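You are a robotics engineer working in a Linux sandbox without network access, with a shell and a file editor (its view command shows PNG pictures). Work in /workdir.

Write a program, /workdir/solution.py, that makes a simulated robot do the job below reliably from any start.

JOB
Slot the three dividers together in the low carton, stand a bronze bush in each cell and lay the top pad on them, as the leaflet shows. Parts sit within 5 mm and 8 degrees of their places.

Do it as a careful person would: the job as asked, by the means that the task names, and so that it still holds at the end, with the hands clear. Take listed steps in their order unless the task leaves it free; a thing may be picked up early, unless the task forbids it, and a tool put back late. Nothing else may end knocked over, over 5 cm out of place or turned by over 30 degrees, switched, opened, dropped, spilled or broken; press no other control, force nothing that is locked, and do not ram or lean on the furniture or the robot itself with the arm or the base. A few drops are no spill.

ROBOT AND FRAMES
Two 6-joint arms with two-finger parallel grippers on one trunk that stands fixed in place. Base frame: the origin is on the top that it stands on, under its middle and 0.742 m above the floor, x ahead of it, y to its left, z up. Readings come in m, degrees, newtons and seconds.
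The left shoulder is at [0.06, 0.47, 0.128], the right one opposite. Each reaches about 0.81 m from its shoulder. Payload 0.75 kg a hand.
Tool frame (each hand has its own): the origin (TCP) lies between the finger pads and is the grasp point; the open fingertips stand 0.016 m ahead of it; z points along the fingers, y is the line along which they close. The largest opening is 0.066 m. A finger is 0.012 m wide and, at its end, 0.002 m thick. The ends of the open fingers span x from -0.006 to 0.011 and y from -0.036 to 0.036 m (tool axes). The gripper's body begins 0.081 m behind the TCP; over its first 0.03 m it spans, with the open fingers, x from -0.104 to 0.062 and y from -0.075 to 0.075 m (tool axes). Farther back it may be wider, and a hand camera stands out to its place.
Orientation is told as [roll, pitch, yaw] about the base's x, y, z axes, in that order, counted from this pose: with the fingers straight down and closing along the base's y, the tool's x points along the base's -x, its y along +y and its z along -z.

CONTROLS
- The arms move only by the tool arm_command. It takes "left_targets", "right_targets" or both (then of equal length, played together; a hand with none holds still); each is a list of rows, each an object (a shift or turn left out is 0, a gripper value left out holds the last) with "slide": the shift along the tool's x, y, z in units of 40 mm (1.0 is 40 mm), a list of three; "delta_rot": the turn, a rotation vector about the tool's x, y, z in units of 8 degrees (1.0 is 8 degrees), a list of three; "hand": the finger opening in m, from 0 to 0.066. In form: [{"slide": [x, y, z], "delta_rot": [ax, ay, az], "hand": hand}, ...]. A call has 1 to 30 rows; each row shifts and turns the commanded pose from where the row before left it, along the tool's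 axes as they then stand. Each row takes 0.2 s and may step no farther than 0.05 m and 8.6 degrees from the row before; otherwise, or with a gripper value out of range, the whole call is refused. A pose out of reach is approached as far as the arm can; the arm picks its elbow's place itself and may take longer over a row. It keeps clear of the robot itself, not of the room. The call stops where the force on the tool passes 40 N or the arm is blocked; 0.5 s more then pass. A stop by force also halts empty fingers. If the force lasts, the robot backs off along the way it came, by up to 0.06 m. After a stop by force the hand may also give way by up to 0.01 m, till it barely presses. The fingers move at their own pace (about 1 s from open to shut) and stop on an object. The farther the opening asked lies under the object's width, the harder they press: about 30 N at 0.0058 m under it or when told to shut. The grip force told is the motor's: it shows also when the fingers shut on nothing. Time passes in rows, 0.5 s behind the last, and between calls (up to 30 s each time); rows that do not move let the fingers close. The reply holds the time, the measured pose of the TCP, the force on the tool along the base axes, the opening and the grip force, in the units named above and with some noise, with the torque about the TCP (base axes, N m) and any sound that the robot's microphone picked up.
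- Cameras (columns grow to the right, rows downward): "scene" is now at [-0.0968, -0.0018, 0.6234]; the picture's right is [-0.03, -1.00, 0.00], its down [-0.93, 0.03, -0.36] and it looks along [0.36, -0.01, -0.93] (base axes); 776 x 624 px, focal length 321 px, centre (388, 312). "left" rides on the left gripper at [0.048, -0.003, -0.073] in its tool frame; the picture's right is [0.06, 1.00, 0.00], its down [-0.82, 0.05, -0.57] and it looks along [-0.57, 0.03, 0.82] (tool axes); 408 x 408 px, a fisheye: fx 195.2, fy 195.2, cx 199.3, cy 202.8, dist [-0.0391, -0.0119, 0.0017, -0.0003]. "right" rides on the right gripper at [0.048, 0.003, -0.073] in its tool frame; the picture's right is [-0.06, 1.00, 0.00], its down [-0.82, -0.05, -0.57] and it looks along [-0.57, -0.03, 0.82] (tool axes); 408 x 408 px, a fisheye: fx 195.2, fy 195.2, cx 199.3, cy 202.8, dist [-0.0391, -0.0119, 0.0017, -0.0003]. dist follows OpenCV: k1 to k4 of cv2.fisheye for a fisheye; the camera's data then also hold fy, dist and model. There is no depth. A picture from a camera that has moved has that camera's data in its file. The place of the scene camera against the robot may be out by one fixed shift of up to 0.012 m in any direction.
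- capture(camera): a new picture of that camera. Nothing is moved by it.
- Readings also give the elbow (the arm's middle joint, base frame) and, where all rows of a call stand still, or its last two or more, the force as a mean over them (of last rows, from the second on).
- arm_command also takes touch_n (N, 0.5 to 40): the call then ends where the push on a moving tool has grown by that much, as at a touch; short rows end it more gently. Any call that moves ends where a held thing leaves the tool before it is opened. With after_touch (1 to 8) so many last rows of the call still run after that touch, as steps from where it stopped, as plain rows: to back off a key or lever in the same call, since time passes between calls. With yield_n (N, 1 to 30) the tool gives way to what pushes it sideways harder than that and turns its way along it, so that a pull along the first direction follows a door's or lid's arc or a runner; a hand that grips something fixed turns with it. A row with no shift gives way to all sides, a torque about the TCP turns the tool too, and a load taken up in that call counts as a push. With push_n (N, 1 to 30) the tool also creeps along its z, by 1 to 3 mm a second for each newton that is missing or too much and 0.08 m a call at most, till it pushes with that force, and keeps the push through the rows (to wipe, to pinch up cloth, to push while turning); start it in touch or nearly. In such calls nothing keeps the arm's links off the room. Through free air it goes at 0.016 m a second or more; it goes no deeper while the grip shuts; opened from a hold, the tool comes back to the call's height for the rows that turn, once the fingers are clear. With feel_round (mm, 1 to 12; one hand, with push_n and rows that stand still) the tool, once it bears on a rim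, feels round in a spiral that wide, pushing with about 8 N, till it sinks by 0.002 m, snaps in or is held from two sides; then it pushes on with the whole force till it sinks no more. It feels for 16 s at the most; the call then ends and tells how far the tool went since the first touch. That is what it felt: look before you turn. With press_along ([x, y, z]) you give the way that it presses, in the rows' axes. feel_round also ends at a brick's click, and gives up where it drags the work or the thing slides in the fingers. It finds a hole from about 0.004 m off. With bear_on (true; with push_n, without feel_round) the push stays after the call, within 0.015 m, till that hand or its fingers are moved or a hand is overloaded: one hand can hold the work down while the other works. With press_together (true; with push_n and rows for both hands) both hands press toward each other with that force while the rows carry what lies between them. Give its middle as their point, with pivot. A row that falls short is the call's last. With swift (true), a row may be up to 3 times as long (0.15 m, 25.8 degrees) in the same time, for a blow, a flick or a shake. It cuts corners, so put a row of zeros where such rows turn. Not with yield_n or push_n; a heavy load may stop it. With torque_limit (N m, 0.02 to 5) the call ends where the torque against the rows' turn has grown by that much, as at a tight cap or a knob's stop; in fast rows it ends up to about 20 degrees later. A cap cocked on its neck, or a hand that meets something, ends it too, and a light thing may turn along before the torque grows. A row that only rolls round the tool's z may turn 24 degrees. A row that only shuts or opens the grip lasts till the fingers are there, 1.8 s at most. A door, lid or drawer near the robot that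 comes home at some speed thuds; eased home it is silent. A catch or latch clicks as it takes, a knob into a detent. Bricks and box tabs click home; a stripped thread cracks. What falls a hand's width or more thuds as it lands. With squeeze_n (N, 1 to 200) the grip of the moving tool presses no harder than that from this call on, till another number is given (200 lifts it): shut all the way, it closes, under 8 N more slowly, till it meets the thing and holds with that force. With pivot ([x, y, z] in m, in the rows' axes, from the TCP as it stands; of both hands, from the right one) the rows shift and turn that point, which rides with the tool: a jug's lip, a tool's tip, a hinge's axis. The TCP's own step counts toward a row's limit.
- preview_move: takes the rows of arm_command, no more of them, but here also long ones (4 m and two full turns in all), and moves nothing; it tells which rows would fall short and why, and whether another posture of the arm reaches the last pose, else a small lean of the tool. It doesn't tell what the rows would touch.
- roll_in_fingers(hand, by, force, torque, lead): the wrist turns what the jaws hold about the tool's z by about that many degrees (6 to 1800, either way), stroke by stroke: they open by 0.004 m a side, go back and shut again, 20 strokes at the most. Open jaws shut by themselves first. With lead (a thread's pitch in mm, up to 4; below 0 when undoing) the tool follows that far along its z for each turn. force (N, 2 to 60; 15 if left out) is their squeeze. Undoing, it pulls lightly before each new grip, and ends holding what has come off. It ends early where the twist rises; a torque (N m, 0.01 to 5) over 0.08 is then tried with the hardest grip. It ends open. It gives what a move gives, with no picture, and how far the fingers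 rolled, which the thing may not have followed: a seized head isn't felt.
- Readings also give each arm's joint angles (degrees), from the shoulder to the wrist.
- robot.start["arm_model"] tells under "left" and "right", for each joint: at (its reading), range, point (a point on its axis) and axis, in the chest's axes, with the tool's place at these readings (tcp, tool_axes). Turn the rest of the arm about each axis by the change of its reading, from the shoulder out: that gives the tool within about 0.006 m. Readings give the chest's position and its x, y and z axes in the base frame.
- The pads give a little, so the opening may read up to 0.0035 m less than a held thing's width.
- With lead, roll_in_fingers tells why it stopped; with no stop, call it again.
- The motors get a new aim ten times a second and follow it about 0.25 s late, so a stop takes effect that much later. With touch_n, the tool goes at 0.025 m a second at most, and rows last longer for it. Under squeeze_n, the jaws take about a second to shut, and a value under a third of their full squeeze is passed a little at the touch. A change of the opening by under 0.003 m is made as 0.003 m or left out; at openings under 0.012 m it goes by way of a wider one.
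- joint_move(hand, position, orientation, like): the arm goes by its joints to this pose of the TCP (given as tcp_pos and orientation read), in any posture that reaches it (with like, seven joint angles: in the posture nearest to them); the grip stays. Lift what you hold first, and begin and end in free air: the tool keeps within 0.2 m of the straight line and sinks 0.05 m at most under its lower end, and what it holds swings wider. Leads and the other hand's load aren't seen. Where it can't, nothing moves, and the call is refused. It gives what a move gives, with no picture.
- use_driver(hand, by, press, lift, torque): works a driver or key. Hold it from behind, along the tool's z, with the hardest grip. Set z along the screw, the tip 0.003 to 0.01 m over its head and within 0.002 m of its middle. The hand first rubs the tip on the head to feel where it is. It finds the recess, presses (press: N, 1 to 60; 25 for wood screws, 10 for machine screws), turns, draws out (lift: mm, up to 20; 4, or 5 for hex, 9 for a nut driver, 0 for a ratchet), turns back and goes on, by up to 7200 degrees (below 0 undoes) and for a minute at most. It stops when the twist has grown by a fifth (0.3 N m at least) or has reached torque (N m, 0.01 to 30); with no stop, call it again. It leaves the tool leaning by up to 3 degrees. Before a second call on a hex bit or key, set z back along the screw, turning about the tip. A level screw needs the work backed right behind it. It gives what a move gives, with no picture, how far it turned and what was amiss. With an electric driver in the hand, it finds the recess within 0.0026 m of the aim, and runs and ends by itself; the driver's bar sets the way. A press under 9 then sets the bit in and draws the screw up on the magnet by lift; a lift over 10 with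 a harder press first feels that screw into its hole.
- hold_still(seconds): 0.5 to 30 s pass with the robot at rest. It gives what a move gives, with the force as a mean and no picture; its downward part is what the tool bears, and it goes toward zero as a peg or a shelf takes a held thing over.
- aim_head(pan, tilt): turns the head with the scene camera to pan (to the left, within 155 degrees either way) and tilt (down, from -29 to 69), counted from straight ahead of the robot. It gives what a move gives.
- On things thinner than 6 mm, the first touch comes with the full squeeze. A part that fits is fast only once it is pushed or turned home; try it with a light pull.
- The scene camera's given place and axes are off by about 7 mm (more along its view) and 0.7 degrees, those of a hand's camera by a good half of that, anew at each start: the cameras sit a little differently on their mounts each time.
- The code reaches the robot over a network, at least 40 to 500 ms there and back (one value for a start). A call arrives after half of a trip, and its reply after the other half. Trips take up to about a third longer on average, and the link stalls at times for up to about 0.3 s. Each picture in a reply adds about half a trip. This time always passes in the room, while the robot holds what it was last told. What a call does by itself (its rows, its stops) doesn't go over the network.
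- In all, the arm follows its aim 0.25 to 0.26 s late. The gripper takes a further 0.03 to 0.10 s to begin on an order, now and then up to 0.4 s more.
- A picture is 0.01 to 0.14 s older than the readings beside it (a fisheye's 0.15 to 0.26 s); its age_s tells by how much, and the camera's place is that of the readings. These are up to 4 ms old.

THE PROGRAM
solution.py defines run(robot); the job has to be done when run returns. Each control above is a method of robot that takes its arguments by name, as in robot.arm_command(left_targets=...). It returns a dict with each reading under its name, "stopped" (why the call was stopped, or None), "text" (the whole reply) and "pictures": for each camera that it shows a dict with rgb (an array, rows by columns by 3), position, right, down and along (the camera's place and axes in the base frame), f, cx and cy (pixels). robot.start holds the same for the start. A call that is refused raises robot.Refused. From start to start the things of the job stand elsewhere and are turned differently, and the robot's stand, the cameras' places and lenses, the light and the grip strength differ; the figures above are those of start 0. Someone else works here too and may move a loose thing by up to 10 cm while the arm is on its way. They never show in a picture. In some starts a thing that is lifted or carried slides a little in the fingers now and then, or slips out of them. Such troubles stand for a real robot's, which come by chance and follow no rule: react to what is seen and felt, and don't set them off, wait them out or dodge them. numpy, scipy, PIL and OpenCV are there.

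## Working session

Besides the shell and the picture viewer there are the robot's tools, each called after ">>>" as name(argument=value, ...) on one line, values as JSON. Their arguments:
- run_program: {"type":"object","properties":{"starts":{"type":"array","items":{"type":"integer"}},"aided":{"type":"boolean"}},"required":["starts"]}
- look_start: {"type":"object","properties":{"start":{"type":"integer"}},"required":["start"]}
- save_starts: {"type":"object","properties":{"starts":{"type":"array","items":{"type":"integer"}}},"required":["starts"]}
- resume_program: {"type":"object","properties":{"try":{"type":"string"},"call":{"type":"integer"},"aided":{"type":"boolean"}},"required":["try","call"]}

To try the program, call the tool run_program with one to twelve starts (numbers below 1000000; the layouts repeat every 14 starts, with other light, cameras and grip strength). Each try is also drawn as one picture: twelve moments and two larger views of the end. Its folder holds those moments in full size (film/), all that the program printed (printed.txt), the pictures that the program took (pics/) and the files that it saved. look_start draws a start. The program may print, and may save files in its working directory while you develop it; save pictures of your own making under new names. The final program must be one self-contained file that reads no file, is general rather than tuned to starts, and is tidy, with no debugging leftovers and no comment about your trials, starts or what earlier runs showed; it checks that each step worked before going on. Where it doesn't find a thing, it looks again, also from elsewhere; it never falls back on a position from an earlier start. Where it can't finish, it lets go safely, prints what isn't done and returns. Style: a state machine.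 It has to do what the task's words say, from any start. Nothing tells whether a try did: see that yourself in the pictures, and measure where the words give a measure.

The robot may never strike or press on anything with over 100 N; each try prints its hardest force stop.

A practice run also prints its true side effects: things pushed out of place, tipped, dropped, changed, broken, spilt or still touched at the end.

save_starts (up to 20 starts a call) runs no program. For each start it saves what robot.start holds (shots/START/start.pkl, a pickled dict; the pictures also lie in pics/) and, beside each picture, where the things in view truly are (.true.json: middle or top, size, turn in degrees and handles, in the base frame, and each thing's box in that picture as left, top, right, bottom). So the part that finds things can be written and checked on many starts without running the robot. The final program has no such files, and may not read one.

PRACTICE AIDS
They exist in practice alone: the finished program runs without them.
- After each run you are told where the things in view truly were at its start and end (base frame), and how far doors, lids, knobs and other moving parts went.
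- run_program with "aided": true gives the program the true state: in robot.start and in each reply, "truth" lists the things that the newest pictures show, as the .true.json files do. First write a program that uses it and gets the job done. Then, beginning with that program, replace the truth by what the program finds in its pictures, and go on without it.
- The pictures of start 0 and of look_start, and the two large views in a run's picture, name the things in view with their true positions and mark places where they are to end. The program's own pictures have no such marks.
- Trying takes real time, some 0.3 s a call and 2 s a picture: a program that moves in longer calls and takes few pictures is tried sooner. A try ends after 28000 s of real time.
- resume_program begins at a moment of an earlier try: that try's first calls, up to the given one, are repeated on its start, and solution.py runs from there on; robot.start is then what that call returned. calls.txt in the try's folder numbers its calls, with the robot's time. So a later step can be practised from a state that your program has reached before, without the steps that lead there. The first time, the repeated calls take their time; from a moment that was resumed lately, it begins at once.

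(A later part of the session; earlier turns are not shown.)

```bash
        fit = fit_shape(self.sight(view, [thing] + borne), shape, thing.pose, spread)
        return fit, H, spread, offset(thing.pose, fit.pose)

    def measure(self, view, thing, play=STILL, whole=False, support=0.55):
        """Corrects the beliefs by a view of a thing, and tells whether the thing was seen."""
        fit, H, spread, shift = self.fit(view, thing, play, whole)
        if fit.support < support or shift @ np.linalg.solve(spread, shift) > 40:
            return False
        thing.loosen(play)
        self.errors.correct(H, spread, shift, fit.information)
        return True

    # ---- Finding what is lost

    def take_stock(self, view):
        """Notes what has left its place on the table."""
        for thing in self.borne_by(self.table):
            fit, _, _, shift = self.fit(view, thing, JUST_FOUND / 3, whole=True)
            if fit.count > 8 and (fit.support < 0.45 or norm(shift[:3]) > 5 * MM or norm(shift[3:]) > 6 * DEG):
                thing.lose()

    def unexplained(self, view):
        """How much each pixel looks like card or bronze that belongs to nothing known."""
        picture = view.picture
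        evidence = np.clip((warmth(picture.rgb) - 0.06) / 0.1, 0, 1) * picture.usable
        for shape, T in self.bodies() + self.backdrop():
            evidence[grown(silhouette(picture, shape, inv(view.camera.pose) @ T), 2) > 0] = 0
        return evidence

    def search(self, view):
        """Searches a view for the lost things, as they would stand on the table."""
        camera = inv(self.table.pose) @ view.camera.pose
        for thing in self.lost():
            parts = [(thing.shape, np.eye(4))] + [(each.shape, each.local) for each in self.borne_by(thing)]
            shape = Group(parts + [(BATTENS, np.eye(4))] * (thing is self.carton))
            evidence, former, candidates = self.unexplained(view), thing.pose, []
            for stances in STANCES[thing.shape]:
                for cover, T in distinct(matches(view.picture, camera, evidence, shape, stances), 4):
                    thing.put(self.table, T, JUST_FOUND)
                    candidates.append((cover + self.fit(view, thing, whole=True)[0].support, T))
            merit, T = max(candidates, key=lambda candidate: candidate[0], default=(0, former))
            thing.put(self.table, T, JUST_FOUND * (2, 2, 1, 1, 1, 1))
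            if merit < 1.15 or not self.measure(view, thing, whole=True, support=0.45):
                thing.put(None, former, STILL)

    def search_elsewhere(self):
        """Searches with the head turned other ways and with the hands' cameras."""
        for pan, tilt in HEAD_AIMS:
            self.call("aim_head", pan=pan, tilt=tilt)
            self.search(self.look())
        for arm in self.arms:
            self.search(self.look(arm))

    def likely_spots(self):
        """Where lost things may be: where they were, at strange patches, at the carton and the holder."""
        view, last = self.look(), [centre_of(thing) for thing in self.lost()]
        patches = cv2.morphologyEx((self.unexplained(view) > 0.5).astype(np.uint8), cv2.MORPH_OPEN, np.ones((3, 3)))
        _, _, stats, centres = cv2.connectedComponentsWithStats(patches)
        strange = [on_level(view.picture, view.camera.pose, centres[k], 15 * MM)
                   for k in np.argsort(-stats[:, 4]) if k > 0 and stats[k, 4] > 50]
        spots = []
        for spot in (list(filter(in_work_area, strange))[:len(last)] + last
                     + [centre_of(self.carton), centre_of(self.holder)] + strange):
            if len(spots) < 6 and in_work_area(spot) and all(norm((spot - other)[:2]) > 45 * MM for other in spots):
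                spots.append(np.r_[spot[:2], self.table.pose[2, 3]])
        return spots

    def hunt(self, spot):
        """Looks at a spot from all round, checks what is known there, and finds lost things however they lie."""
        anchors = [thing for thing in (self.carton, self.holder) if thing.parent]
        anchor = min(anchors, key=lambda thing: norm(centre_of(thing) - spot), default=self.table)
        shots = []
        for view in self.look_round(spot + 35 * MM * Z, HUNTING_VIEWS):
            if anchors:
                self.measure(view, anchor, STILL if shots else JUST_FOUND / 3)
            shots.append((view.picture, inv(anchor.pose) @ view.camera.pose))

        def sights(without=()):
            bodies = self.bodies(without) + self.backdrop()
            return [Sight(picture, anchor.pose @ camera, bodies) for picture, camera in shots]

        for thing in self.located():
            if thing in self.parts and norm((centre_of(thing) - spot)[:2]) < 90 * MM:
                fit = refine(sights([thing]), thing.shape, thing.pose, thing.pose, np.diag(FALLEN ** -2.0), FINE_ROUNDS)
                if fit.count > 80 and (fit.support < 0.55 or not alike(thing.shape, thing.pose, fit.pose, 2 * MM, 3 * DEG)):
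                    thing.lose()
        while self.lost() and len(shots) > 1:
            clues = Clues(sights(), spot)
            (fit, merit), thing = max(((clues.locate(thing.shape, thing.pose), thing) for thing in self.lost()),
                                      key=lambda found: found[0][1])
            if merit < 25 or fit.support < 0.53:
                break
            parent = self.bearer(thing, fit.pose)
            T = min((fit.pose, fit.pose @ HALF_TURN), key=lambda T: norm(offset(thing.pose, T)[3:]))
            thing.put(parent, inv(parent.pose) @ T, FALLEN)

    def bearer(self, thing, T):
        """What a thing at the pose T rests on or in."""
        for base in (self.carton, self.holder):
            spot = apply(inv(base.pose) @ T, middle(thing.shape))
            if base.parent and thing in self.parts and np.all(np.abs(spot[:2]) < base.shape.boxes[0, 1, :2]):
                return base
        return self.table
E
cat > src/k_plan.py <<'E'


# --------------------------------------------------------------------------
# Ways to hold the things
# --------------------------------------------------------------------------

PADS = np.array([4, 0, 8.5]) * MM
TIPS = np.array([4, 0, 14.3]) * MM
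FULL_SQUEEZE, LIGHT_SQUEEZE = 200, 6


class Hold:
    """A way to hold a thing: the fingers close on a spot of it (in millimetres) along its direction across.

    The tool is tilted about that direction, and may lean by some degrees until the fingers square the thing.
    met is the thing's pose in the tool's frame before they do, and local its pose after."""

    def __init__(self, spot, tilt, width, opening, cost=0.0, across=Y, lean=0, edgewise=False):
        tool = pose(np.array(spot) * MM, swing(Y, across) @ rot(Y * tilt * DEG) @ FINGERS_DOWN)
        self.pinch, self.squeeze = (TIPS, LIGHT_SQUEEZE) if edgewise else (PADS, FULL_SQUEEZE)
        self.local, self.met = (pose(self.pinch, rot(X * angle * DEG)) @ inv(tool) for angle in (0, lean))
        self.width, self.opening, self.cost = width * MM, opening * MM, cost + abs(lean) / 12
        self.widest = self.width + (3 + abs(lean) / 3) * MM
        self.graze = 2.5 * MM * edgewise

    def squared(self, local):
        """The pose in the tool's frame that a thing takes from local as the fingers close on it."""
        error = local @ inv(self.local)
        error = pose(self.pinch, swing(error[:3, 1], Y)) @ shifted(error, -self.pinch)
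        return shifted(error, -Y * apply(error, self.pinch)[1]) @ self.local

    def fits(self, width):
        """Whether fingers that have stopped at this opening hold the thing."""
        return max(1.2 * MM, self.width - 5 * MM) < width < self.widest


def rim_holds(centre, across, length, width, places):
    """Holds on the faces of a sheet, all round its rim."""
    spots = [(x, 0, sign * (width / 2 - 7), 90 - 90 * sign) for sign in (1, -1) for x in places]
    spots += [(sign * (length / 2 - 7), 0, z, 90 * sign) for sign in (1, -1) for z in (-14, 0, 14)]
    return [Hold(centre + swing(Y, across) @ spot, tilt + slant, 4, opening, 1 + abs(slant) / 40 + 10 / opening,
                 across, lean)
            for *spot, tilt in spots for slant in (0, -25, 25, -50, 50)
            for lean, opening in ((0, 20), (0, 11), (-18, 17), (18, 17), (-35, 24), (35, 24))]


def edge_holds(places, tongues, level):
    """Light holds on the edges of a divider that lies on its face: across its height, or across a tongue."""
    return ([Hold((x, 0, 24), 0, 48, opening, 3 + abs(x) / 30 + (60 - opening) / 6, across, edgewise=True)
             for x in places for across in (Z, -Z) for opening in (60, 53)]
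            + [Hold((x, 0, level), tilt + slant, 33, 35.5, 7 + abs(x) / 30 + abs(slant) / 30, X, edgewise=True)
               for x in tongues for tilt in (90, -90) for slant in (0, -22, 22, -45, 45)])


# A bush is taken aslant near one end, so that the hand stays over the table both
# where the bush lies and where it stands.  A short divider is taken beside its slot.
USUAL_HOLDS = {
    LONG_DIVIDER: [Hold((0, 0, 41), tilt, 4, 22, abs(tilt) / 40) for tilt in (0, -20, 20)],
    SHORT_DIVIDER: [Hold((x, 0, 42), 0, 4, 20, cost) for x, cost in ((-18, 0), (18, 0.5))],
    PAD: [Hold((0, 0, 19), tilt, 4, 26, abs(tilt) / 40) for tilt in (0, -20, 20, -35, 35)],
    BUSH: [Hold((0, 0, 14), tilt, 30, opening, abs(tilt - 47) / 30 + (50 - opening) / 30)
           for tilt in (47, 42, 55, 62) for opening in (50, 42)],
}
# For things that lie badly.  With most of these, the thing has to change hands or be laid down again.
MAKESHIFT_HOLDS = {
    LONG_DIVIDER: rim_holds(24 * Z, Y, 109, 48, (0, -38, 38)) + edge_holds((0, -34, 34), (0, -38, 38), 37),
    SHORT_DIVIDER: rim_holds(24 * Z, Y, 71, 48, (-18, 18)) + edge_holds((-13, 13, -27, 27), (-19, 19), 11),
    PAD: ([Hold((0, 0, 19), tilt, 4, 26, abs(tilt) / 40, lean=lean) for tilt in (0, -30, 30) for lean in (-25, 25)]
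          + rim_holds(2 * Z, Z, 107, 69, (0,)) + rim_holds(2 * Z, -Z, 107, 69, (0,))),
    BUSH: [Hold((0, 0, 18), tilt, 30, 40, 1) for tilt in (0, 25, -25)] + [
        hold for tilt in (90, 70, 110, 55, 125) for hold in (
            Hold((0, 0, 0), tilt, 30, 48, abs(tilt - 90) / 60),
            Hold((0, 0, 12), tilt, 30, 39, abs(tilt - 90) / 60 + 0.5),
            Hold((11, 0, 0), tilt, 50, 63, abs(tilt - 90) / 60 + 0.5, Z))],
}


def guises(shape, T):
    """The poses that are the same as T for this shape."""
    if shape is not BUSH:
        return [T, T @ HALF_TURN]
    axis = T[:3, 2]
    if abs(axis[2]) > 0.7:
        return [pose(T[:3, 3], swing(Z, axis * np.sign(axis[2])) @ rot(Z * yaw * DEG)) for yaw in range(0, 360, 15)]
    across = unit(np.cross(axis, Z))
    return [pose(T[:3, 3], np.c_[np.cross(across, axis), s * across, s * axis] @ rot(Z * roll * DEG))
            for s in (1, -1) for roll in (0, -9, 9, -18, 18, -26, 26)]


# --------------------------------------------------------------------------
# Planning: each ways_to_... yields options (cost, values...)
# --------------------------------------------------------------------------

SEATS = {LONG_DIVIDER: [pose(CARTON_FLOOR * Z)],
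         SHORT_DIVIDER: [flat_pose(x, 0, CARTON_FLOOR, math.pi / 2) for x in (-SLOT_X, SLOT_X)],
         BUSH: [flat_pose(*cell, CARTON_FLOOR + BUSH_LENGTH / 2, 0) for cell in CELLS],
         PAD: [pose((CARTON_FLOOR + BUSH_LENGTH) * Z)]}
SEAT_LEEWAY = {LONG_DIVIDER: 3.5 * MM, SHORT_DIVIDER: 3.5 * MM, BUSH: 6 * MM, PAD: 4.5 * MM}
SEAT_TURN = 6 * DEG
LEAST_GAP = 1.5 * MM
STAND_OFF = 70 * MM
SLACK = 9 * MM
REGRIP_COST = 15


def by_ease(options):
    """The values of the possible ones among options, the cheapest first."""
    return [values for cost, *values in sorted(options, key=lambda option: option[0]) if cost < math.inf]


def way_out(T):
    """The steepest direction in which a hand at the pose T draws off what is between its fingers."""
    return unit(Z - T[2, 1] * T[:3, 1])


def effort(room, T, width, way):
    """How awkward it is to go straight from the tool pose T by the vector way; infinite if impossible."""
    path, gaps = [], []
    for part in np.linspace(0, 1, 5 if norm(way) else 1):
        q = room.arm.joints_for(shifted(T, part * way))
        gaps.append(-math.inf if q is None else room.gap(q, width))
        if gaps[-1] < LEAST_GAP or (path and np.abs(q - path[-1]).max() > 30 * DEG):
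            return math.inf
        path.append(q)
    if norm(offset(room.arm.pose_at(path[0]), T)[3:]) > 0.5 * DEG:
        return math.inf
    return (np.mean(10 * MM / np.add(gaps, 2 * MM)) + 4 * DEG / (min(map(joint_room, path)) + 0.5 * DEG)
            + (20 * DEG / min(q[4] for q in path)) ** 2 + 15 * DEG / min(q[2] for q in path))


def release_height(room, T, width):
    """How high over its seat a bush has to be let go, so that the opening fingers touch nothing."""
    fingers = finger_balls(width + SLACK)
    return next((height for height in np.arange(15, 60) * MM
                 if room.space(carried(shifted(T, Z * height), fingers)) > 3 * MM), 60 * MM)


def ways_to_take(room, shape, T, hold):
    """Values: the guise in which a shape at the pose T is taken, as a pose in its own frame."""
    for guise in guises(shape, T):
        tool = guise @ inv(hold.met)
        if tool[2, 2] < -0.3:
            way = way_out(tool)
            awkward = effort(room, shifted(tool, hold.graze * way), hold.opening, STAND_OFF * way)
            yield hold.cost + 2 * abs(tool[2, 1]) + awkward, inv(T) @ guise


def ways_to_seat(room, shape, T, local, width):
    """Values: the guise of the seat T to which a shape is brought that has the pose local in the hand."""
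    for guise in guises(shape, T):
        tool = guise @ inv(local)
        if tool[2, 2] < -0.3:
            low = release_height(room, tool, width) if shape is BUSH else 0
            yield effort(room, shifted(tool, Z * low), width + SLACK, Z * (75 * MM - low)), inv(T) @ guise


def ways_to_share(shape, local, opening, holds):
    """Values: a hold and guise for a second hand on a held sheet, and that hand's pose in the first one's frame."""
    for hold, guise in itertools.product(holds, guises(shape, np.eye(4))):
        T = local @ guise @ inv(hold.local)
        if hold.squeeze == FULL_SQUEEZE and np.allclose(hold.met, hold.local) and -0.55 < T[2, 2] < 0.6:
            gap = ball_gap(hand_balls(opening, 8 * MM), carried(T, hand_balls(hold.opening, 8 * MM)))
            if gap > 3 * MM:
                yield hold.cost + 15 * MM / gap - 2 * T[2, 2], hold, guise, T


def ways_to_meet(giving, taking, between, width):
    """Values: the giving hand's pose, for a taking hand at the pose between in its frame."""
    apart, ahead = unit(Z - between[:3, 2]), unit(Z + between[:3, 2])
    toward = unit(SHOULDER[taking.arm.side] - SHOULDER[giving.arm.side])
    level = np.c_[toward, -Z, np.cross(toward, -Z)] @ np.c_[apart, ahead, np.cross(apart, ahead)].T
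    for x, z, pitch, roll in itertools.product((0.2, 0.3), (0.17, 0.23), (0, -30, 30), (0, -15, 15)):
        T = pose((x, 0, z), rot(Y * pitch * DEG) @ rot(X * roll * DEG) @ level)
        U = T @ between
        cost = effort(giving, T, width, -STAND_OFF * T[:3, 2]) + effort(taking, U, FULLY_OPEN, -STAND_OFF * U[:3, 2])
        if cost < math.inf and giving.space(carried(T, giving.load)) > 20 * MM:
            yield cost + 5 * z, T


def ways_to_lay(room, thing, table, spots):
    """Values: a pose on the table, amid two of the spots, in which to lay down a held thing."""
    hold = USUAL_HOLDS[thing.shape][0]
    for a, b in itertools.combinations_with_replacement(spots, 2):
        spot = pose((*(a + b) / 2, 0))
        if room.space(carried(table @ spot, np.array([[0, 0, 50, 48]]) * MM)) < 0:
            continue
        for stance in turned(ON_ITS_SIDE if thing.shape is BUSH else UPRIGHT, 360, 30):
            T = table @ spot @ stance
            tool = T @ inv(thing.local)
            if room.space(carried(shifted(tool, 15 * MM * Z), room.load)) > 13 * MM:
                laying = effort(room, tool, room.arm.opening, STAND_OFF * Z)
                taking = min(effort(room, U @ inv(hold.local), hold.opening, STAND_OFF * Z)
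                             for U in (T, pose(T[:3, 3], HALF_TURN[:3, :3] @ T[:3, :3])))
                yield laying + 2 * taking + norm(T[:3, 3] - thing.pose[:3, 3]), spot @ stance


def least(options):
    return min((option[0] for option in options), default=math.inf)
E
cat > src/l_job.py <<'E'


# --------------------------------------------------------------------------
# The job, as a state machine: each state returns the next one
# --------------------------------------------------------------------------

MOVED = doubt((4, 4, 0.1), (0.1, 0.1, 10))
GRIPPED = doubt((0.8, 0.2, 0.8), (0.4, 1.5, 0.4))
SLID = doubt((1.5, 0.05, 1.5), (0.1, 3.0, 0.1))
SET_DOWN = doubt((1.5, 1.5, 0.5), (1.0, 1.0, 1.5))
NUDGED = doubt((0.4, 0.4, 0.05), (0.3, 0.3, 2))
# Turned by so much, a divider passes the carton's rim with room to spare.
TWISTS = {LONG_DIVIDER: 20 * DEG, SHORT_DIVIDER: 26 * DEG, BUSH: 0, PAD: 0}
MOST_SETBACKS = 14
MOST_STEPS = 400


class Job:
    """set_up -> gauge -> survey -> choose -> pick -> carry -> enter -> insert -> release -> check -> survey ...

    survey leads to hunt where a thing is lost.  carry leads to hand_over or lay_aside where the thing cannot
    be seated as it is held.  Any setback leads to recover.  The last state is finish or give_up."""

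    def __init__(self, robot):
        self.bench = Bench(robot)
        self.arm = self.watcher = self.thing = self.hold = self.guise = self.seat = None
        self.holds, self.spots, self.tried = {}, [], []
        self.setbacks = self.attempts = self.most_packed = 0

    def run(self):
        state = self.set_up
        for _ in range(MOST_STEPS):
            try:
                state = state()
            except Hindered as setback:
                print(f"Setback: {setback}.")
                self.setbacks += 1
                state = self.recover if self.setbacks < MOST_SETBACKS else self.give_up
            if state is None:
                return
        self.give_up()

    # ---- States: finding things

    def set_up(self):
        """Finds the leaflet, clears the view, and finds how each hand's camera sits."""
        bench = self.bench
        bench.call("aim_head", pan=HEAD_AIMS[-1][0], tilt=HEAD_AIMS[-1][1])
        view = bench.look()
        bench.leaflet = find_leaflet(view.picture, view.camera.pose, 0)
        bench.park()
        for arm in bench.arms:
            shots = []
            for width in (25 * MM, FULLY_OPEN):
                arm.open(width)
                shots.append((bench.look(arm).picture, arm.width))
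            arm.camera.local, trust = locate_camera_on_hand(arm.camera.local, shots)
        return self.gauge

    def gauge(self):
        """Finds the things, and learns each arm's faults from views of the carton."""
        bench = self.bench
        bench.park()
        bench.search(bench.look())
        if bench.lost():
            bench.search_elsewhere()
        if not bench.carton.parent:
            raise Hindered("the carton is not to be seen")
        views = bench.look_round(apply(bench.carton.pose, CARTON_HEIGHT * Z), GAUGING_VIEWS)
        if sum(bench.measure(view, bench.carton) for view in views) < 3:
            bench.carton.lose()
            raise Hindered("the hands' cameras do not show the carton")
        self.spots = [thing.local[:2, 3] for thing in bench.borne_by(bench.table)]
        return self.survey

    def survey(self):
        bench = self.bench
        bench.park()
        self.watcher = None
        view = bench.look()
        bench.take_stock(view)
        if self.setbacks < 2:
            bench.search(view)
        return self.hunt if bench.lost() else self.choose

    def hunt(self):
        bench = self.bench
        for spot in bench.likely_spots():
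            if bench.lost():
                bench.hunt(spot)
        if bench.lost():
            bench.search_elsewhere()
        return self.choose

    # ---- States: taking a thing

    def choose(self):
        """Chooses the next thing, an arm and a hold, and goes there.  What lies amiss in the carton comes first."""
        bench, left = self.bench, self.left()
        if not left:
            return self.finish
        things = ([thing for thing in left if thing.parent is bench.carton]
                  or [thing for thing in left if thing.shape is left[0].shape and thing in bench.located()])
        if not things:
            self.setbacks += MOST_SETBACKS // 2
            raise Hindered(f"the {left[0].name} is nowhere to be found")
        for holds in (USUAL_HOLDS, MAKESHIFT_HOLDS):
            for self.arm, self.thing, self.hold, self.guise in by_ease(self.options(things, holds))[:16]:
                ends = [self.off_thing(back * MM) for back in (70, 45, 20, -3)] + [shifted(self.off_thing(0), 0.075 * Z)]
                if bench.try_travel(self.arm, ends):
                    self.tried.append(self.off_thing(0))
                    return self.pick
        raise Hindered(f"the {things[0].name} cannot be taken as it lies")

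    def pick(self):
        """Closes in on the thing under the hand's camera, grips it, and takes it from what bore it."""
        bench, arm, thing, hold, giver = self.bench, self.arm, self.thing, self.hold, self.thing.parent
        self.eye(first=True)
        arm.glide(self.off_thing(35 * MM))
        self.eye()
        arm.open(hold.opening)
        arm.settle(self.off_thing(28 * MM), hold.pinch, 2 * MM, 4 * MM, 2 * DEG)
        arm.glide(self.off_thing(4 * MM + 2 * hold.graze), 5 * MM)
        self.eye()
        if hold.graze:
            arm.settle(self.off_thing(7 * MM), hold.pinch, 0.7 * MM, 2 * MM)
        arm.settle(self.off_thing(0), hold.pinch, 1 * MM, 1.2 * MM)
        arm.shut(hold.squeeze)
        if not hold.fits(arm.width):
            if giver not in bench.arms:
                thing.lose()
            raise Hindered(f"the fingers missed the {thing.name}")
        thing.put(arm, hold.squared(inv(arm.pose) @ thing.pose @ self.guise), GRIPPED)
        self.holds[arm], self.attempts = hold, 0
        if giver in bench.arms:
            giver.let_go()
            giver.withdraw(-STAND_OFF * giver.pose[:3, 2])
            bench.send_home(giver)
        else:
            arm.withdraw(75 * MM * Z)
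        return self.carry

    def carry(self):
        bench, arm, thing = self.bench, self.arm, self.thing
        self.attempts += 1
        if self.attempts <= 3:
            self.watch(SLID)
        if self.attempts > 3 or thing.shape is not self.left()[0].shape:
            return self.lay_aside
        seat = self.free_seat(thing.shape)
        room = bench.room(arm)
        for guise, in by_ease(ways_to_seat(room, thing.shape, bench.carton.pose @ seat, thing.local, self.holds[arm].width)):
            self.seat = seat @ guise
            if bench.try_travel(arm, [self.over_seat(self.rim() + height, 1) for height in (18 * MM, -6 * MM)]):
                if thing.shape is not BUSH:
                    self.post_watcher()
                return self.enter
        return self.lay_aside if thing.shape is BUSH else self.hand_over

    def hand_over(self):
        """Holds a sheet out to the other hand, and brings that hand before it."""
        bench, giver, thing = self.bench, self.arm, self.thing
        taker, shape = bench.other(giver), thing.shape
        giving, taking = bench.room(giver), bench.room(taker, [thing])
        giving.other_arm = taking.other_arm = ARM_BASES * (1, 1, 0, 0)
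        taker.open(FULLY_OPEN)
        shares = ways_to_share(shape, thing.local, giver.opening, USUAL_HOLDS[shape] + MAKESHIFT_HOLDS[shape])
        shares = by_ease((cost + self.prospect(taking, shape, hold), hold, *rest) for cost, hold, *rest in shares)
        for self.hold, self.guise, between in shares[:8]:
            for T, in by_ease(ways_to_meet(giving, taking, between, giver.opening))[:2]:
                if (bench.try_travel(giver, [T, T @ pose(-STAND_OFF * Z)])
                        and bench.try_travel(taker, [self.off_thing(back * MM) for back in (70, 35, -3)])):
                    self.watch(SLID)
                    self.arm = taker
                    return self.pick
        raise Hindered(f"the {thing.name} cannot change hands as it is held")

    def lay_aside(self):
        """Lays the held thing on a free spot of the table."""
        bench, arm, thing = self.bench, self.arm, self.thing

        def over_place(height):
            return bench.table.pose @ shifted(place, Z * height) @ inv(thing.local)

        for place, in by_ease(ways_to_lay(bench.room(arm), thing, bench.table.pose, self.spots))[:16]:
            if bench.try_travel(arm, [over_place(50 * MM), over_place(0)]):
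                break
        else:
            if thing.shape is BUSH:
                raise Hindered(f"there is no room to lay the {thing.name} down")
            return self.hand_over
        arm.glide(over_place(8 * MM))
        bench.measure(bench.look(arm), thing, SLID)
        for height in (4 * MM, 1.5 * MM, -0.5 * MM):
            arm.glide(over_place(height), 2 * MM)
        arm.let_go()
        thing.put(bench.table, place, MOVED / 2)
        arm.withdraw(STAND_OFF * Z)
        return self.survey

    # ---- States: putting a thing into the carton

    def enter(self):
        """Brings the thing's foot past the carton's rim."""
        rim = self.rim()
        self.watch(SLID, carton=True)
        self.lower(rim + 18 * MM, rim + 7 * MM, 1)
        self.watch(SLID / 3, carton=True)
        self.arm.settle(self.over_seat(rim + 3.5 * MM, 1), self.foot(), 1.2 * MM, 2 * MM, 1 * DEG)
        self.lower(rim + 3.5 * MM, rim - 5 * MM, 1)
        return self.insert

    def insert(self):
        """Squares the thing and lowers it home; a bush goes as far as the fingers can follow."""
        bench, arm, thing = self.bench, self.arm, self.thing
        start, end = self.rim() - 7 * MM, -1 * MM
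        if thing.shape is not PAD:
            arm.glide(self.over_seat(start + 1.5 * MM), 3 * MM)
            self.watch(SLID / 2, carton=True)
            arm.settle(self.over_seat(start), self.foot(), 0.9 * MM, 2 * MM, 1 * DEG)
        if thing.shape is BUSH:
            end = release_height(bench.room(arm), self.over_seat(0), self.holds[arm].width)
        self.lower(start, end)
        self.watch(SLID / 2, carton=True)
        if not alike(thing.shape, self.over_seat(max(end, 0)) @ thing.local, thing.pose, 4 * MM, 5 * DEG):
            raise Hindered(f"the {thing.name} did not go home")
        return self.release

    def release(self):
        arm, thing = self.arm, self.thing
        arm.open(self.holds[arm].width + SLACK)
        thing.put(self.bench.carton, self.seat, SET_DOWN)
        arm.open(max(arm.opening, 20 * MM))
        arm.withdraw(60 * MM * Z)
        arm.open(FULLY_OPEN)
        return self.check

    def check(self):
        """Looks whether the thing and the dividers stand as they should."""
        bench, thing, seen = self.bench, self.thing, False
        for arm in filter(None, (self.watcher, self.arm)):
            view = bench.look(arm)
            bench.measure(view, bench.carton, JOSTLED / 2)
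            seen = bench.measure(view, thing, support=0.65)
            for divider in bench.dividers:
                if divider.parent is bench.carton and thing not in (divider, bench.pad):
                    bench.measure(view, divider, NUDGED)
        if not seen:
            thing.lose()
        if thing in self.left():
            raise Hindered(f"the {thing.name} is not in its place")
        packed = len(bench.parts) - len(self.left())
        if packed > self.most_packed:
            self.most_packed, self.setbacks, self.tried = packed, 0, []
        return self.survey

    # ---- States: after a setback, and at the end

    def recover(self):
        """Notes what has left the fingers, and frees both hands."""
        bench = self.bench
        bench.call("hold_still", seconds=1)
        for arm in bench.arms:
            for thing in bench.borne_by(arm):
                if not self.holds[arm].fits(arm.width):
                    thing.lose()
        for arm in sorted(bench.arms, key=lambda arm: len(bench.borne_by(arm))):
            if not bench.borne_by(arm):
                arm.let_go()
                if norm(arm.pose[:3, 3] - bench.other(arm).pose[:3, 3]) < 0.08 and arm is not self.watcher:
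                    arm.withdraw(-50 * MM * arm.pose[:3, 2])
            if arm.pose[2, 3] < 0.13:
                arm.withdraw((0.135 - arm.pose[2, 3]) * way_out(arm.pose))
            if not arm.aim_known:
                arm.renew_aim()
        self.watcher = None
        if self.thing and self.thing.parent in bench.arms:
            self.arm = self.thing.parent
            bench.send_home(bench.other(self.arm))
            return self.carry
        return self.survey if self.spots else self.set_up

    def finish(self):
        print("Done: the dividers, the bushes and the top pad are in the carton.")

    def give_up(self):
        """Sets down what is held, clears the hands, and tells what is left."""
        for step in (self.set_down, self.bench.park):
            try:
                step()
            except Hindered as setback:
                print(f"Setback: {setback}.")
        print("Not done, still to be packed:", ", ".join(thing.name for thing in self.left()) + ".")

    def set_down(self):
        for arm in self.bench.arms:
            for thing in self.bench.borne_by(arm):
                room = self.bench.room(arm)
                for _ in range(12):
                    gap = room.gap(arm.q, arm.width, loaded=True)
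                    if gap > 1.5 * MM:
                        arm.glide(shifted(arm.pose, -gap * Z), 5 * MM)
                arm.let_go()
                thing.lose()
                arm.withdraw(STAND_OFF * way_out(arm.pose))

    # ---- What is to be done

    def left(self):
        """The parts that are not packed, in their order.  None counts as packed before those that go in earlier."""
        bench = self.bench

        def is_seated(thing):
            return thing.parent is bench.carton and any(
                alike(thing.shape, seat, thing.local, SEAT_LEEWAY[thing.shape], SEAT_TURN) for seat in SEATS[thing.shape])

        left = []
        for thing in bench.parts:
            if not is_seated(thing) or (left and thing.shape is not left[0].shape):
                left.append(thing)
        return left

    def free_seat(self, shape):
        left = self.left()
        taken = [thing.local for thing in self.bench.parts if thing.shape is shape and thing not in left]
        return next(T for T in SEATS[shape] if all(norm(T[:2, 3] - U[:2, 3]) > 15 * MM for U in taken))

    def options(self, things, holds):
        """Values: an arm, one of the things, a hold and a guise.  What has been tried in vain costs more."""
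        for arm in self.bench.arms:
            prospects = {}
            for thing in things:
                room = self.bench.room(arm, [thing])
                for hold in holds[thing.shape]:
                    for cost, guise in ways_to_take(room, thing.shape, thing.pose, hold):
                        if cost < math.inf:
                            if hold not in prospects:
                                prospects[hold] = self.prospect(room, thing.shape, hold)
                            tool = thing.pose @ guise @ inv(hold.met)
                            cost += 2 * sum(np.abs(offset(tool, T) / doubt(8, 12)).max() < 1 for T in self.tried)
                            yield cost + prospects[hold] - 100 * PACKING_ORDER.index(thing.shape), arm, thing, hold, guise

    def prospect(self, room, shape, hold):
        """What it will cost to get a shape into its seat from a hold."""
        seat = self.bench.carton.pose @ self.free_seat(shape)
        cost = least(ways_to_seat(room, shape, seat, hold.local, hold.width))
        if cost < math.inf:
            return cost
        if shape is BUSH:
            return REGRIP_COST
        return REGRIP_COST + min(REGRIP_COST, least(ways_to_share(shape, hold.local, hold.opening, SEATING_HOLDS[shape])))

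    # ---- Looking at the thing at hand

    def eye(self, first=False):
        """Measures the thing that the hand is closing in on."""
        bench, thing, play = self.bench, self.thing, MOVED if first else JOSTLED
        view = bench.look(self.arm)
        if thing.parent in bench.arms:
            if not any(bench.measure(view, thing, more * SLID, support=0.45) for more in (0.3, 2)) and first:
                raise Hindered(f"the {thing.name} is not seen in the other hand")
            return
        if thing.parent is bench.carton:
            bench.measure(view, bench.carton)
            sought = [(thing, IN_GROOVE * first)]
        elif thing.parent is bench.holder:
            sought = [(bench.holder, play), (thing, IN_GROOVE * first)]
        else:
            sought = [(thing, play)]
        for each, leeway in sought:
            if not bench.measure(view, each, leeway, whole=True, support=0.5):
                each.lose()
                raise Hindered(f"the {each.name} is no longer where it was")

    def watch(self, play, carton=False):
        """Measures how the thing sits in the fingers, and where the carton is."""
        bench, thing = self.bench, self.thing
        thing.loosen(play)
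        for arm in filter(None, (self.watcher, self.arm)):
            view = bench.look(arm)
            if carton:
                bench.measure(view, bench.carton)
            if bench.in_sight(view, thing) and not any(bench.measure(view, thing, more * SLID) for more in (0, 2, 5)):
                raise Hindered(f"the {thing.name} is not seen in the fingers")

    def post_watcher(self):
        """Brings the free hand's camera to where it sees the face of the held sheet and the carton."""
        bench, watcher = self.bench, self.bench.other(self.arm)
        room, spot = bench.room(watcher), apply(bench.carton.pose, CARTON_HEIGHT * Z)
        seated = carried(self.over_seat(0), HAND_BALLS)
        room.other_arm = np.r_[room.other_arm, seated, seated + (0, 0, 0.04, 0), seated + (0, 0, 0.08, 0)]
        face = (self.over_seat(0, 0.6) @ self.thing.local)[:3, 1]
        poses = [viewpoint(watcher, spot, heading(face) + azimuth * DEG, 40 * DEG, distance, -0.3)
                 for azimuth in (-40, -20, 0, 20, 40, 140, 160, 180, 200, 220) for distance in (0.22, 0.25, 0.28)]
        watcher.open(FULLY_OPEN)
        for T, in by_ease((effort(room, T, FULLY_OPEN, 0) + 5 * norm(T[:3, 3] - spot), T) for T in poses):
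            if bench.try_travel(watcher, [T]):
                self.watcher = watcher
                return

    # ---- Poses on the way

    def lower(self, start, end, slack=0):
        """Lowers the thing in short steps, and stops where it does not follow."""
        for height in np.linspace(start, end, math.ceil((start - end) / (4.5 * MM)) + 1)[1:]:
            T = self.over_seat(height, slack)
            for _ in range(3):
                self.arm.glide(T, 2.5 * MM)
                if self.arm.miss(T, self.foot())[2] < 3.2 * MM or height < 0:
                    break
            else:
                raise Hindered(f"the {self.thing.name} caught on an edge")

    def foot(self):
        return apply(self.thing.local, -Z * BUSH_LENGTH / 2 * (self.thing.shape is BUSH))

    def rim(self):
        """How high over its seat the held thing clears the carton's rim."""
        return CARTON_HEIGHT - CARTON_FLOOR - BUSH_LENGTH * (self.thing.shape is PAD)

    def off_thing(self, back):
        """The tool's pose so far short of taking the thing."""
        T = self.thing.pose @ self.guise @ inv(self.hold.met)
        return shifted(T, back * (-T[:3, 2] if self.thing.parent in self.bench.arms else way_out(T)))

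    def over_seat(self, height, slack=0):
        """The tool's pose with the held thing so high over its seat; with slack, kept off the rim."""
        bench, shape, spot = self.bench, self.thing.shape, self.seat[:3, 3]
        shift = Z * height
        if shape is SHORT_DIVIDER:
            slots = apply(bench.long_divider.local, [(x, 0, 36 * MM) for x in (-SLOT_X, SLOT_X)])
            shift += min(slots - spot, key=norm) * (1, 0.5, 0)
        elif shape is BUSH:
            walls = [(CARTON, np.eye(4))] + [(divider.shape, divider.local) for divider in bench.dividers]
            room = Group(walls).hit(spot + 15 * MM * Z, np.array([X, Y, -X, -Y]))[0]
            shift[:2] = np.clip((room[:2] - room[2:]) / 2, -3 * MM, 3 * MM)
            shift[:2] += np.sign(spot[:2].round(3)) * (0.6 - 2.6 * slack) * MM
        seat = shifted(self.seat, shift) @ flat_pose(0, 0, 0, slack * TWISTS[shape])
        return bench.carton.pose @ seat @ inv(self.thing.local)


def run(robot):
    Job(robot).run()
E
python3 - <<'E'
from ed import sub
sub('k_plan',"""

def guises(""","""SEATING_HOLDS = {shape: [hold for hold in USUAL_HOLDS[shape] + MAKESHIFT_HOLDS[shape] if hold.met[2, 2] < -0.99]
                 for shape in PACKING_ORDER}


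def guises(""")
sub('f_clear',"def link_balls(",'''def hand_balls(width, margin=0):
    return np.r_[finger_balls(width), HAND_BALLS + (0, 0, 0, margin)]


def link_balls(''')
sub('i_arm',"np.r_[finger_balls(self.width), HAND_BALLS]","hand_balls(self.width)")
sub('g_find',"area < 60 or np.any(spot[:2] < WORK_AREA[0]) or np.any(spot[:2] > WORK_AREA[1])","area < 60 or not in_work_area(spot)")
sub('g_find',"def on_level(","""def in_work_area(spot):
    return bool(np.all((WORK_AREA[0] < spot[:2]) & (spot[:2] < WORK_AREA[1])))


def on_level(""")
sub('z_dev',"_wrap(Arm,'grip',lambda s,r,b,w,**k: w<.001 and print(","_wrap(Arm,'shut',lambda s,r,b,w,**k: print(")
sub('z_dev',"'calibrate'","'gauge','give_up'")
sub('z_dev',"_run = run","""def _loc(s,r,b,shape,former):
    f,m=r; print(f'   locate {_NAMES[id(shape)]} views {len(s.sights)} s{f.support:.2f} n{f.count:.0f} merit {m:.0f}',(apply(f.pose,middle(shape))/MM).round(),'tilt',round(math.acos(np.clip(f.pose[2,2],-1,1))/DEG))
_wrap(Clues,'locate',_loc)
_wrap(Bench,'hunt',before=lambda s,spot:print('   spot',(spot/MM).round(),[t.name for t in s.lost()]))
def _hd(j):
    h=j.hold; T=inv(h.met); print('   hold','usual' if h in USUAL_HOLDS[j.thing.shape] else 'MAKESHIFT',(apply(T,h.pinch)/MM).round(),'points',T[:3,2].round(1),'closes',T[:3,1].round(1),'opening',h.opening,'from',getattr(j.thing.parent,'name',None) or getattr(j.thing.parent,'side','table'))
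_wrap(Job,'pick',before=_hd)
_run = run""")
sub('x_inject',"def _send(self, rows):","def _send(self, rows, **k_):")
sub('x_inject',"    _send0(self, rows)\n","    _send0(self, rows, **k_)\n")
sub('x_inject',"self.grip(0)","self.shut(200)")
E
./mk.sh
cat > t31.py <<'E'
from sim import *
import sys,time
import hd
C=hd.cases(); P=pickle.load(open('poses.pkl','rb'))
def desc(h): T=inv(h.met); return f"{(apply(T,h.pinch)/MM).round().astype(int)} p{T[:3,2].round(1)} c{T[:3,1].round(1)} o{h.opening/MM:.0f}".replace('  ',' ').replace('  ',' ')
def setup(k):
    run,i,h=C[k]; j,b=world(0); b.table.local=h['table']; b.leaflet=h['leaflet']
    for t in b.things: t.parent=None
    for n,T in h['bodies']+[(h['shape'],P[k])]:
        if n=='BATTENS': continue
        t=next(t for t in b.things if t.shape is globals()[n] and t.parent is None); p=b.bearer(t,T); t.put(p,inv(p.pose)@T,STILL)
    return j,b,t
def one(k):
    j,b,t=setup(k); t0=time.time()
    if t.parent is b.carton and any(alike(t.shape,s,t.local,SEAT_LEEWAY[t.shape],SEAT_TURN) for s in SEATS[t.shape]): return f'{k} seated'
    for holds in (USUAL_HOLDS,MAKESHIFT_HOLDS):
        o=sorted(j.options([t],holds),key=lambda o:o[0])
        if o: break
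    if not o: return f'{k} NONE {t.name}'
    c,arm,_,hold,g=o[0]; c+=100*PACKING_ORDER.index(t.shape); txt=f"{k} {t.name[:5]} {len(o)} {c:.1f} {arm.side} {desc(hold) if holds is MAKESHIFT_HOLDS else 'usual'}"
    if c>15 and t.shape is not BUSH:
        t.put(arm,hold.local,STILL); giving,taking=b.room(arm),b.room(b.other(arm),[t]); giving.other_arm=taking.other_arm=ARM_BASES*(1,1,0,0)
        sh=sorted(((c+j.prospect(taking,t.shape,h),h,*r) for c,h,*r in ways_to_share(t.shape,t.local,hold.opening,USUAL_HOLDS[t.shape]+MAKESHIFT_HOLDS[t.shape])),key=lambda o:o[0])
        txt+=f' -> {len(sh)}'+(f' {sh[0][0]:.1f} {desc(sh[0][1])} meet {least(ways_to_meet(giving,taking,sh[0][3],hold.opening)):.1f}' if sh else '')
    return txt+f' {time.time()-t0:.1f}s'
if __name__=='__main__':
    for k in [int(a) for a in sys.argv[1:]] or P:
        r=one(k)
        if 'seated' not in r: print(r)
E
python3 t31.py
```

```text
2282 solution.pyTraceback (most recent call last):
  File "/workdir/t31.py", line 28, in <module>
    r=one(k)
  File "/workdir/t31.py", line 14, in one
    j,b,t=setup(k); t0=time.time()
          ~~~~~^^^
  File "/workdir/t31.py", line 7, in setup
    run,i,h=C[k]; j,b=world(0); b.table.local=h['table']; b.leaflet=h['leaflet']
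                      ~~~~~^^^
  File "/workdir/sim.py", line 14, in world
    for d,G in zip(b.dividers,GROOVES): d.put(b.holder,G,STILL)
                              ^^^^^^^
NameError: name 'GROOVES' is not defined
```

```bash
cd /workdir && ls && wc -l src/* && cat sim.py && cat t31.py && cat hd.py
```

```text
cal.pkl
cal2.pkl
dev.py
ed.py
ex1.py
hd.py
hv2.pkl
mk.sh
mont.py
mounts.pkl
old_b_kin.py
pics
poses.pkl
runs
sf.py
shots
sim.py
sm.sh
solution.py
src
src_006
src_012
start0
survey.py
t1.py
t10.py
t11.py
t12.py
t13.py
t14.py
t15.py
t16.py
t17.py
t18.py
t19.py
t2.py
t20.py
t21.py
t22.py
t23.py
t3.py
t30.py
t31.py
t4.py
t5.py
t6.py
t7.py
t8.py
t9.py
v
    85 src/a_geom.py
    75 src/b_kin.py
   119 src/c_pic.py
   175 src/d_shapes.py
   219 src/e_fit.py
    95 src/f_clear.py
    98 src/g_find.py
   127 src/g_locate.py
    81 src/h_frames.py
   179 src/i_arm.py
   290 src/j_bench.py
   200 src/k_plan.py
   443 src/l_job.py
    31 src/x_cal.py
    25 src/x_drops.py
    24 src/x_ik.py
    30 src/x_inject.py
    29 src/x_pos.py
    22 src/x_prev.py
    20 src/x_simple.py
    96 src/z_dev.py
  2463 total
from dev import *
exec(src('abcdefghijklmnop'))
class Fake:
    class Refused(Exception): pass
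    def __init__(s,st): s.start=st
    def preview_move(s,**k): return {'text':'ok'}
def world(n):
    st=shot(n); j=Job(Fake(st)); b=j.bench; T=st['truth']; g=lambda k:[t for t in T if k in t['name']]
    z=g('holder')[0]['foot_top_z'][0]; b.table.local=pose(Z*z)
    fp=lambda t,d=0:flat_pose(*t['centre'][:2],0,(t['yaw']+d)*DEG)
    b.carton.put(b.table,fp(g('carton')[0]),STILL); b.pad.put(b.table,fp(g('pad')[0]),STILL)
    H=fp(g('holder')[0]); H=H if apply(inv(H),g('long')[0]['centre'])[1]<0 else H@HALF_TURN
    b.holder.put(b.table,H,STILL)
    for d,G in zip(b.dividers,GROOVES): d.put(b.holder,G,STILL)
    for d,t in zip(b.bushes,g('bush')): d.put(b.table,fp(t,90)@ON_ITS_SIDE,STILL)
    p=Picture(st['pictures']['scene']); b.leaflet=find_leaflet(p,p.told_pose,0)
    for a in b.arms: a.q=a.home.copy(); a.aim=forward(a.side,a.q)
    return j,b
from sim import *
import sys,time
import hd
C=hd.cases(); P=pickle.load(open('poses.pkl','rb'))
def desc(h): T=inv(h.met); return f"{(apply(T,h.pinch)/MM).round().astype(int)} p{T[:3,2].round(1)} c{T[:3,1].round(1)} o{h.opening/MM:.0f}".replace('  ',' ').replace('  ',' ')
def setup(k):
    run,i,h=C[k]; j,b=world(0); b.table.local=h['table']; b.leaflet=h['leaflet']
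    for t in b.things: t.parent=None
    for n,T in h['bodies']+[(h['shape'],P[k])]:
        if n=='BATTENS': continue
        t=next(t for t in b.things if t.shape is globals()[n] and t.parent is None); p=b.bearer(t,T); t.put(p,inv(p.pose)@T,STILL)
    return j,b,t
def one(k):
    j,b,t=setup(k); t0=time.time()
    if t.parent is b.carton and any(alike(t.shape,s,t.local,SEAT_LEEWAY[t.shape],SEAT_TURN) for s in SEATS[t.shape]): return f'{k} seated'
    for holds in (USUAL_HOLDS,MAKESHIFT_HOLDS):
        o=sorted(j.options([t],holds),key=lambda o:o[0])
        if o: break
    if not o: return f'{k} NONE {t.name}'
    c,arm,_,hold,g=o[0]; c+=100*PACKING_ORDER.index(t.shape); txt=f"{k} {t.name[:5]} {len(o)} {c:.1f} {arm.side} {desc(hold) if holds is MAKESHIFT_HOLDS else 'usual'}"
    if c>15 and t.shape is not BUSH:
        t.put(arm,hold.local,STILL); giving,taking=b.room(arm),b.room(b.other(arm),[t]); giving.other_arm=taking.other_arm=ARM_BASES*(1,1,0,0)
        sh=sorted(((c+j.prospect(taking,t.shape,h),h,*r) for c,h,*r in ways_to_share(t.shape,t.local,hold.opening,USUAL_HOLDS[t.shape]+MAKESHIFT_HOLDS[t.shape])),key=lambda o:o[0])
        txt+=f' -> {len(sh)}'+(f' {sh[0][0]:.1f} {desc(sh[0][1])} meet {least(ways_to_meet(giving,taking,sh[0][3],hold.opening)):.1f}' if sh else '')
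    return txt+f' {time.time()-t0:.1f}s'
if __name__=='__main__':
    for k in [int(a) for a in sys.argv[1:]] or P:
        r=one(k)
        if 'seated' not in r: print(r)
from dev import *
exec(src('abcdefghijk'))
def cases():
    out=[]
    for f in sorted(glob.glob('runs/*/hunts.pkl')):
        run=f.split('/')[1]
        for i,h in enumerate(pickle.load(open(f,'rb'))): out.append((run,i,h))
    return out
def sights(run,h):
    R=Run(run,globals()); S=[]
    bodies=[(globals()[n],T) for n,T in h['bodies']]
    for u,T,c in h['views']:
        p=R.picture(c); p.usable=cv2.imdecode(u,0); S.append(Sight(p,T,bodies))
    return S,bodies
def crop(s,c,outl=[],size=300,half=0.085):
    P=apply(s.to_camera,c); uv=s.picture.project(P); h=int(min(200,s.picture.focal[0]*half/norm(P)))
    uv=np.clip(uv,h,np.array(s.picture.usable.shape[::-1])-h).astype(int)
    return draw(s.picture,outl,size/2/h,(*(uv-h),*(uv+h)))
def unknown(h):
    known=[apply(T,Z*0.024*(n!='BUSH')*(n!='PAD')+Z*.013*(n=='PAD')) for n,T in h['bodies'] if n==h['shape']]
    return [t for t in h['truth'] if all(norm(k-t['centre'])>0.022 for k in known)]
if __name__=='__main__':
    import sys
    C=cases()
    if len(sys.argv)==1:
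        for k,(run,i,h) in enumerate(C): print(k,run,i,h['name'],len(h['views']),[(t['centre'],t['tilt']) for t in unknown(h)][:3])
    else:
        ims=[]
        for k in sys.argv[1:]:
            run,i,h=C[int(k)]; S,_=sights(run,h); t=min(unknown(h),key=lambda t:norm(t['centre']-h['last'][:3,3]))
            r=[crop(s,t['centre'],size=230) for s in S][:7]; ims+=r+[r[0]*0]*(7-len(r))
        mont(ims,7,'v/m.png')
```

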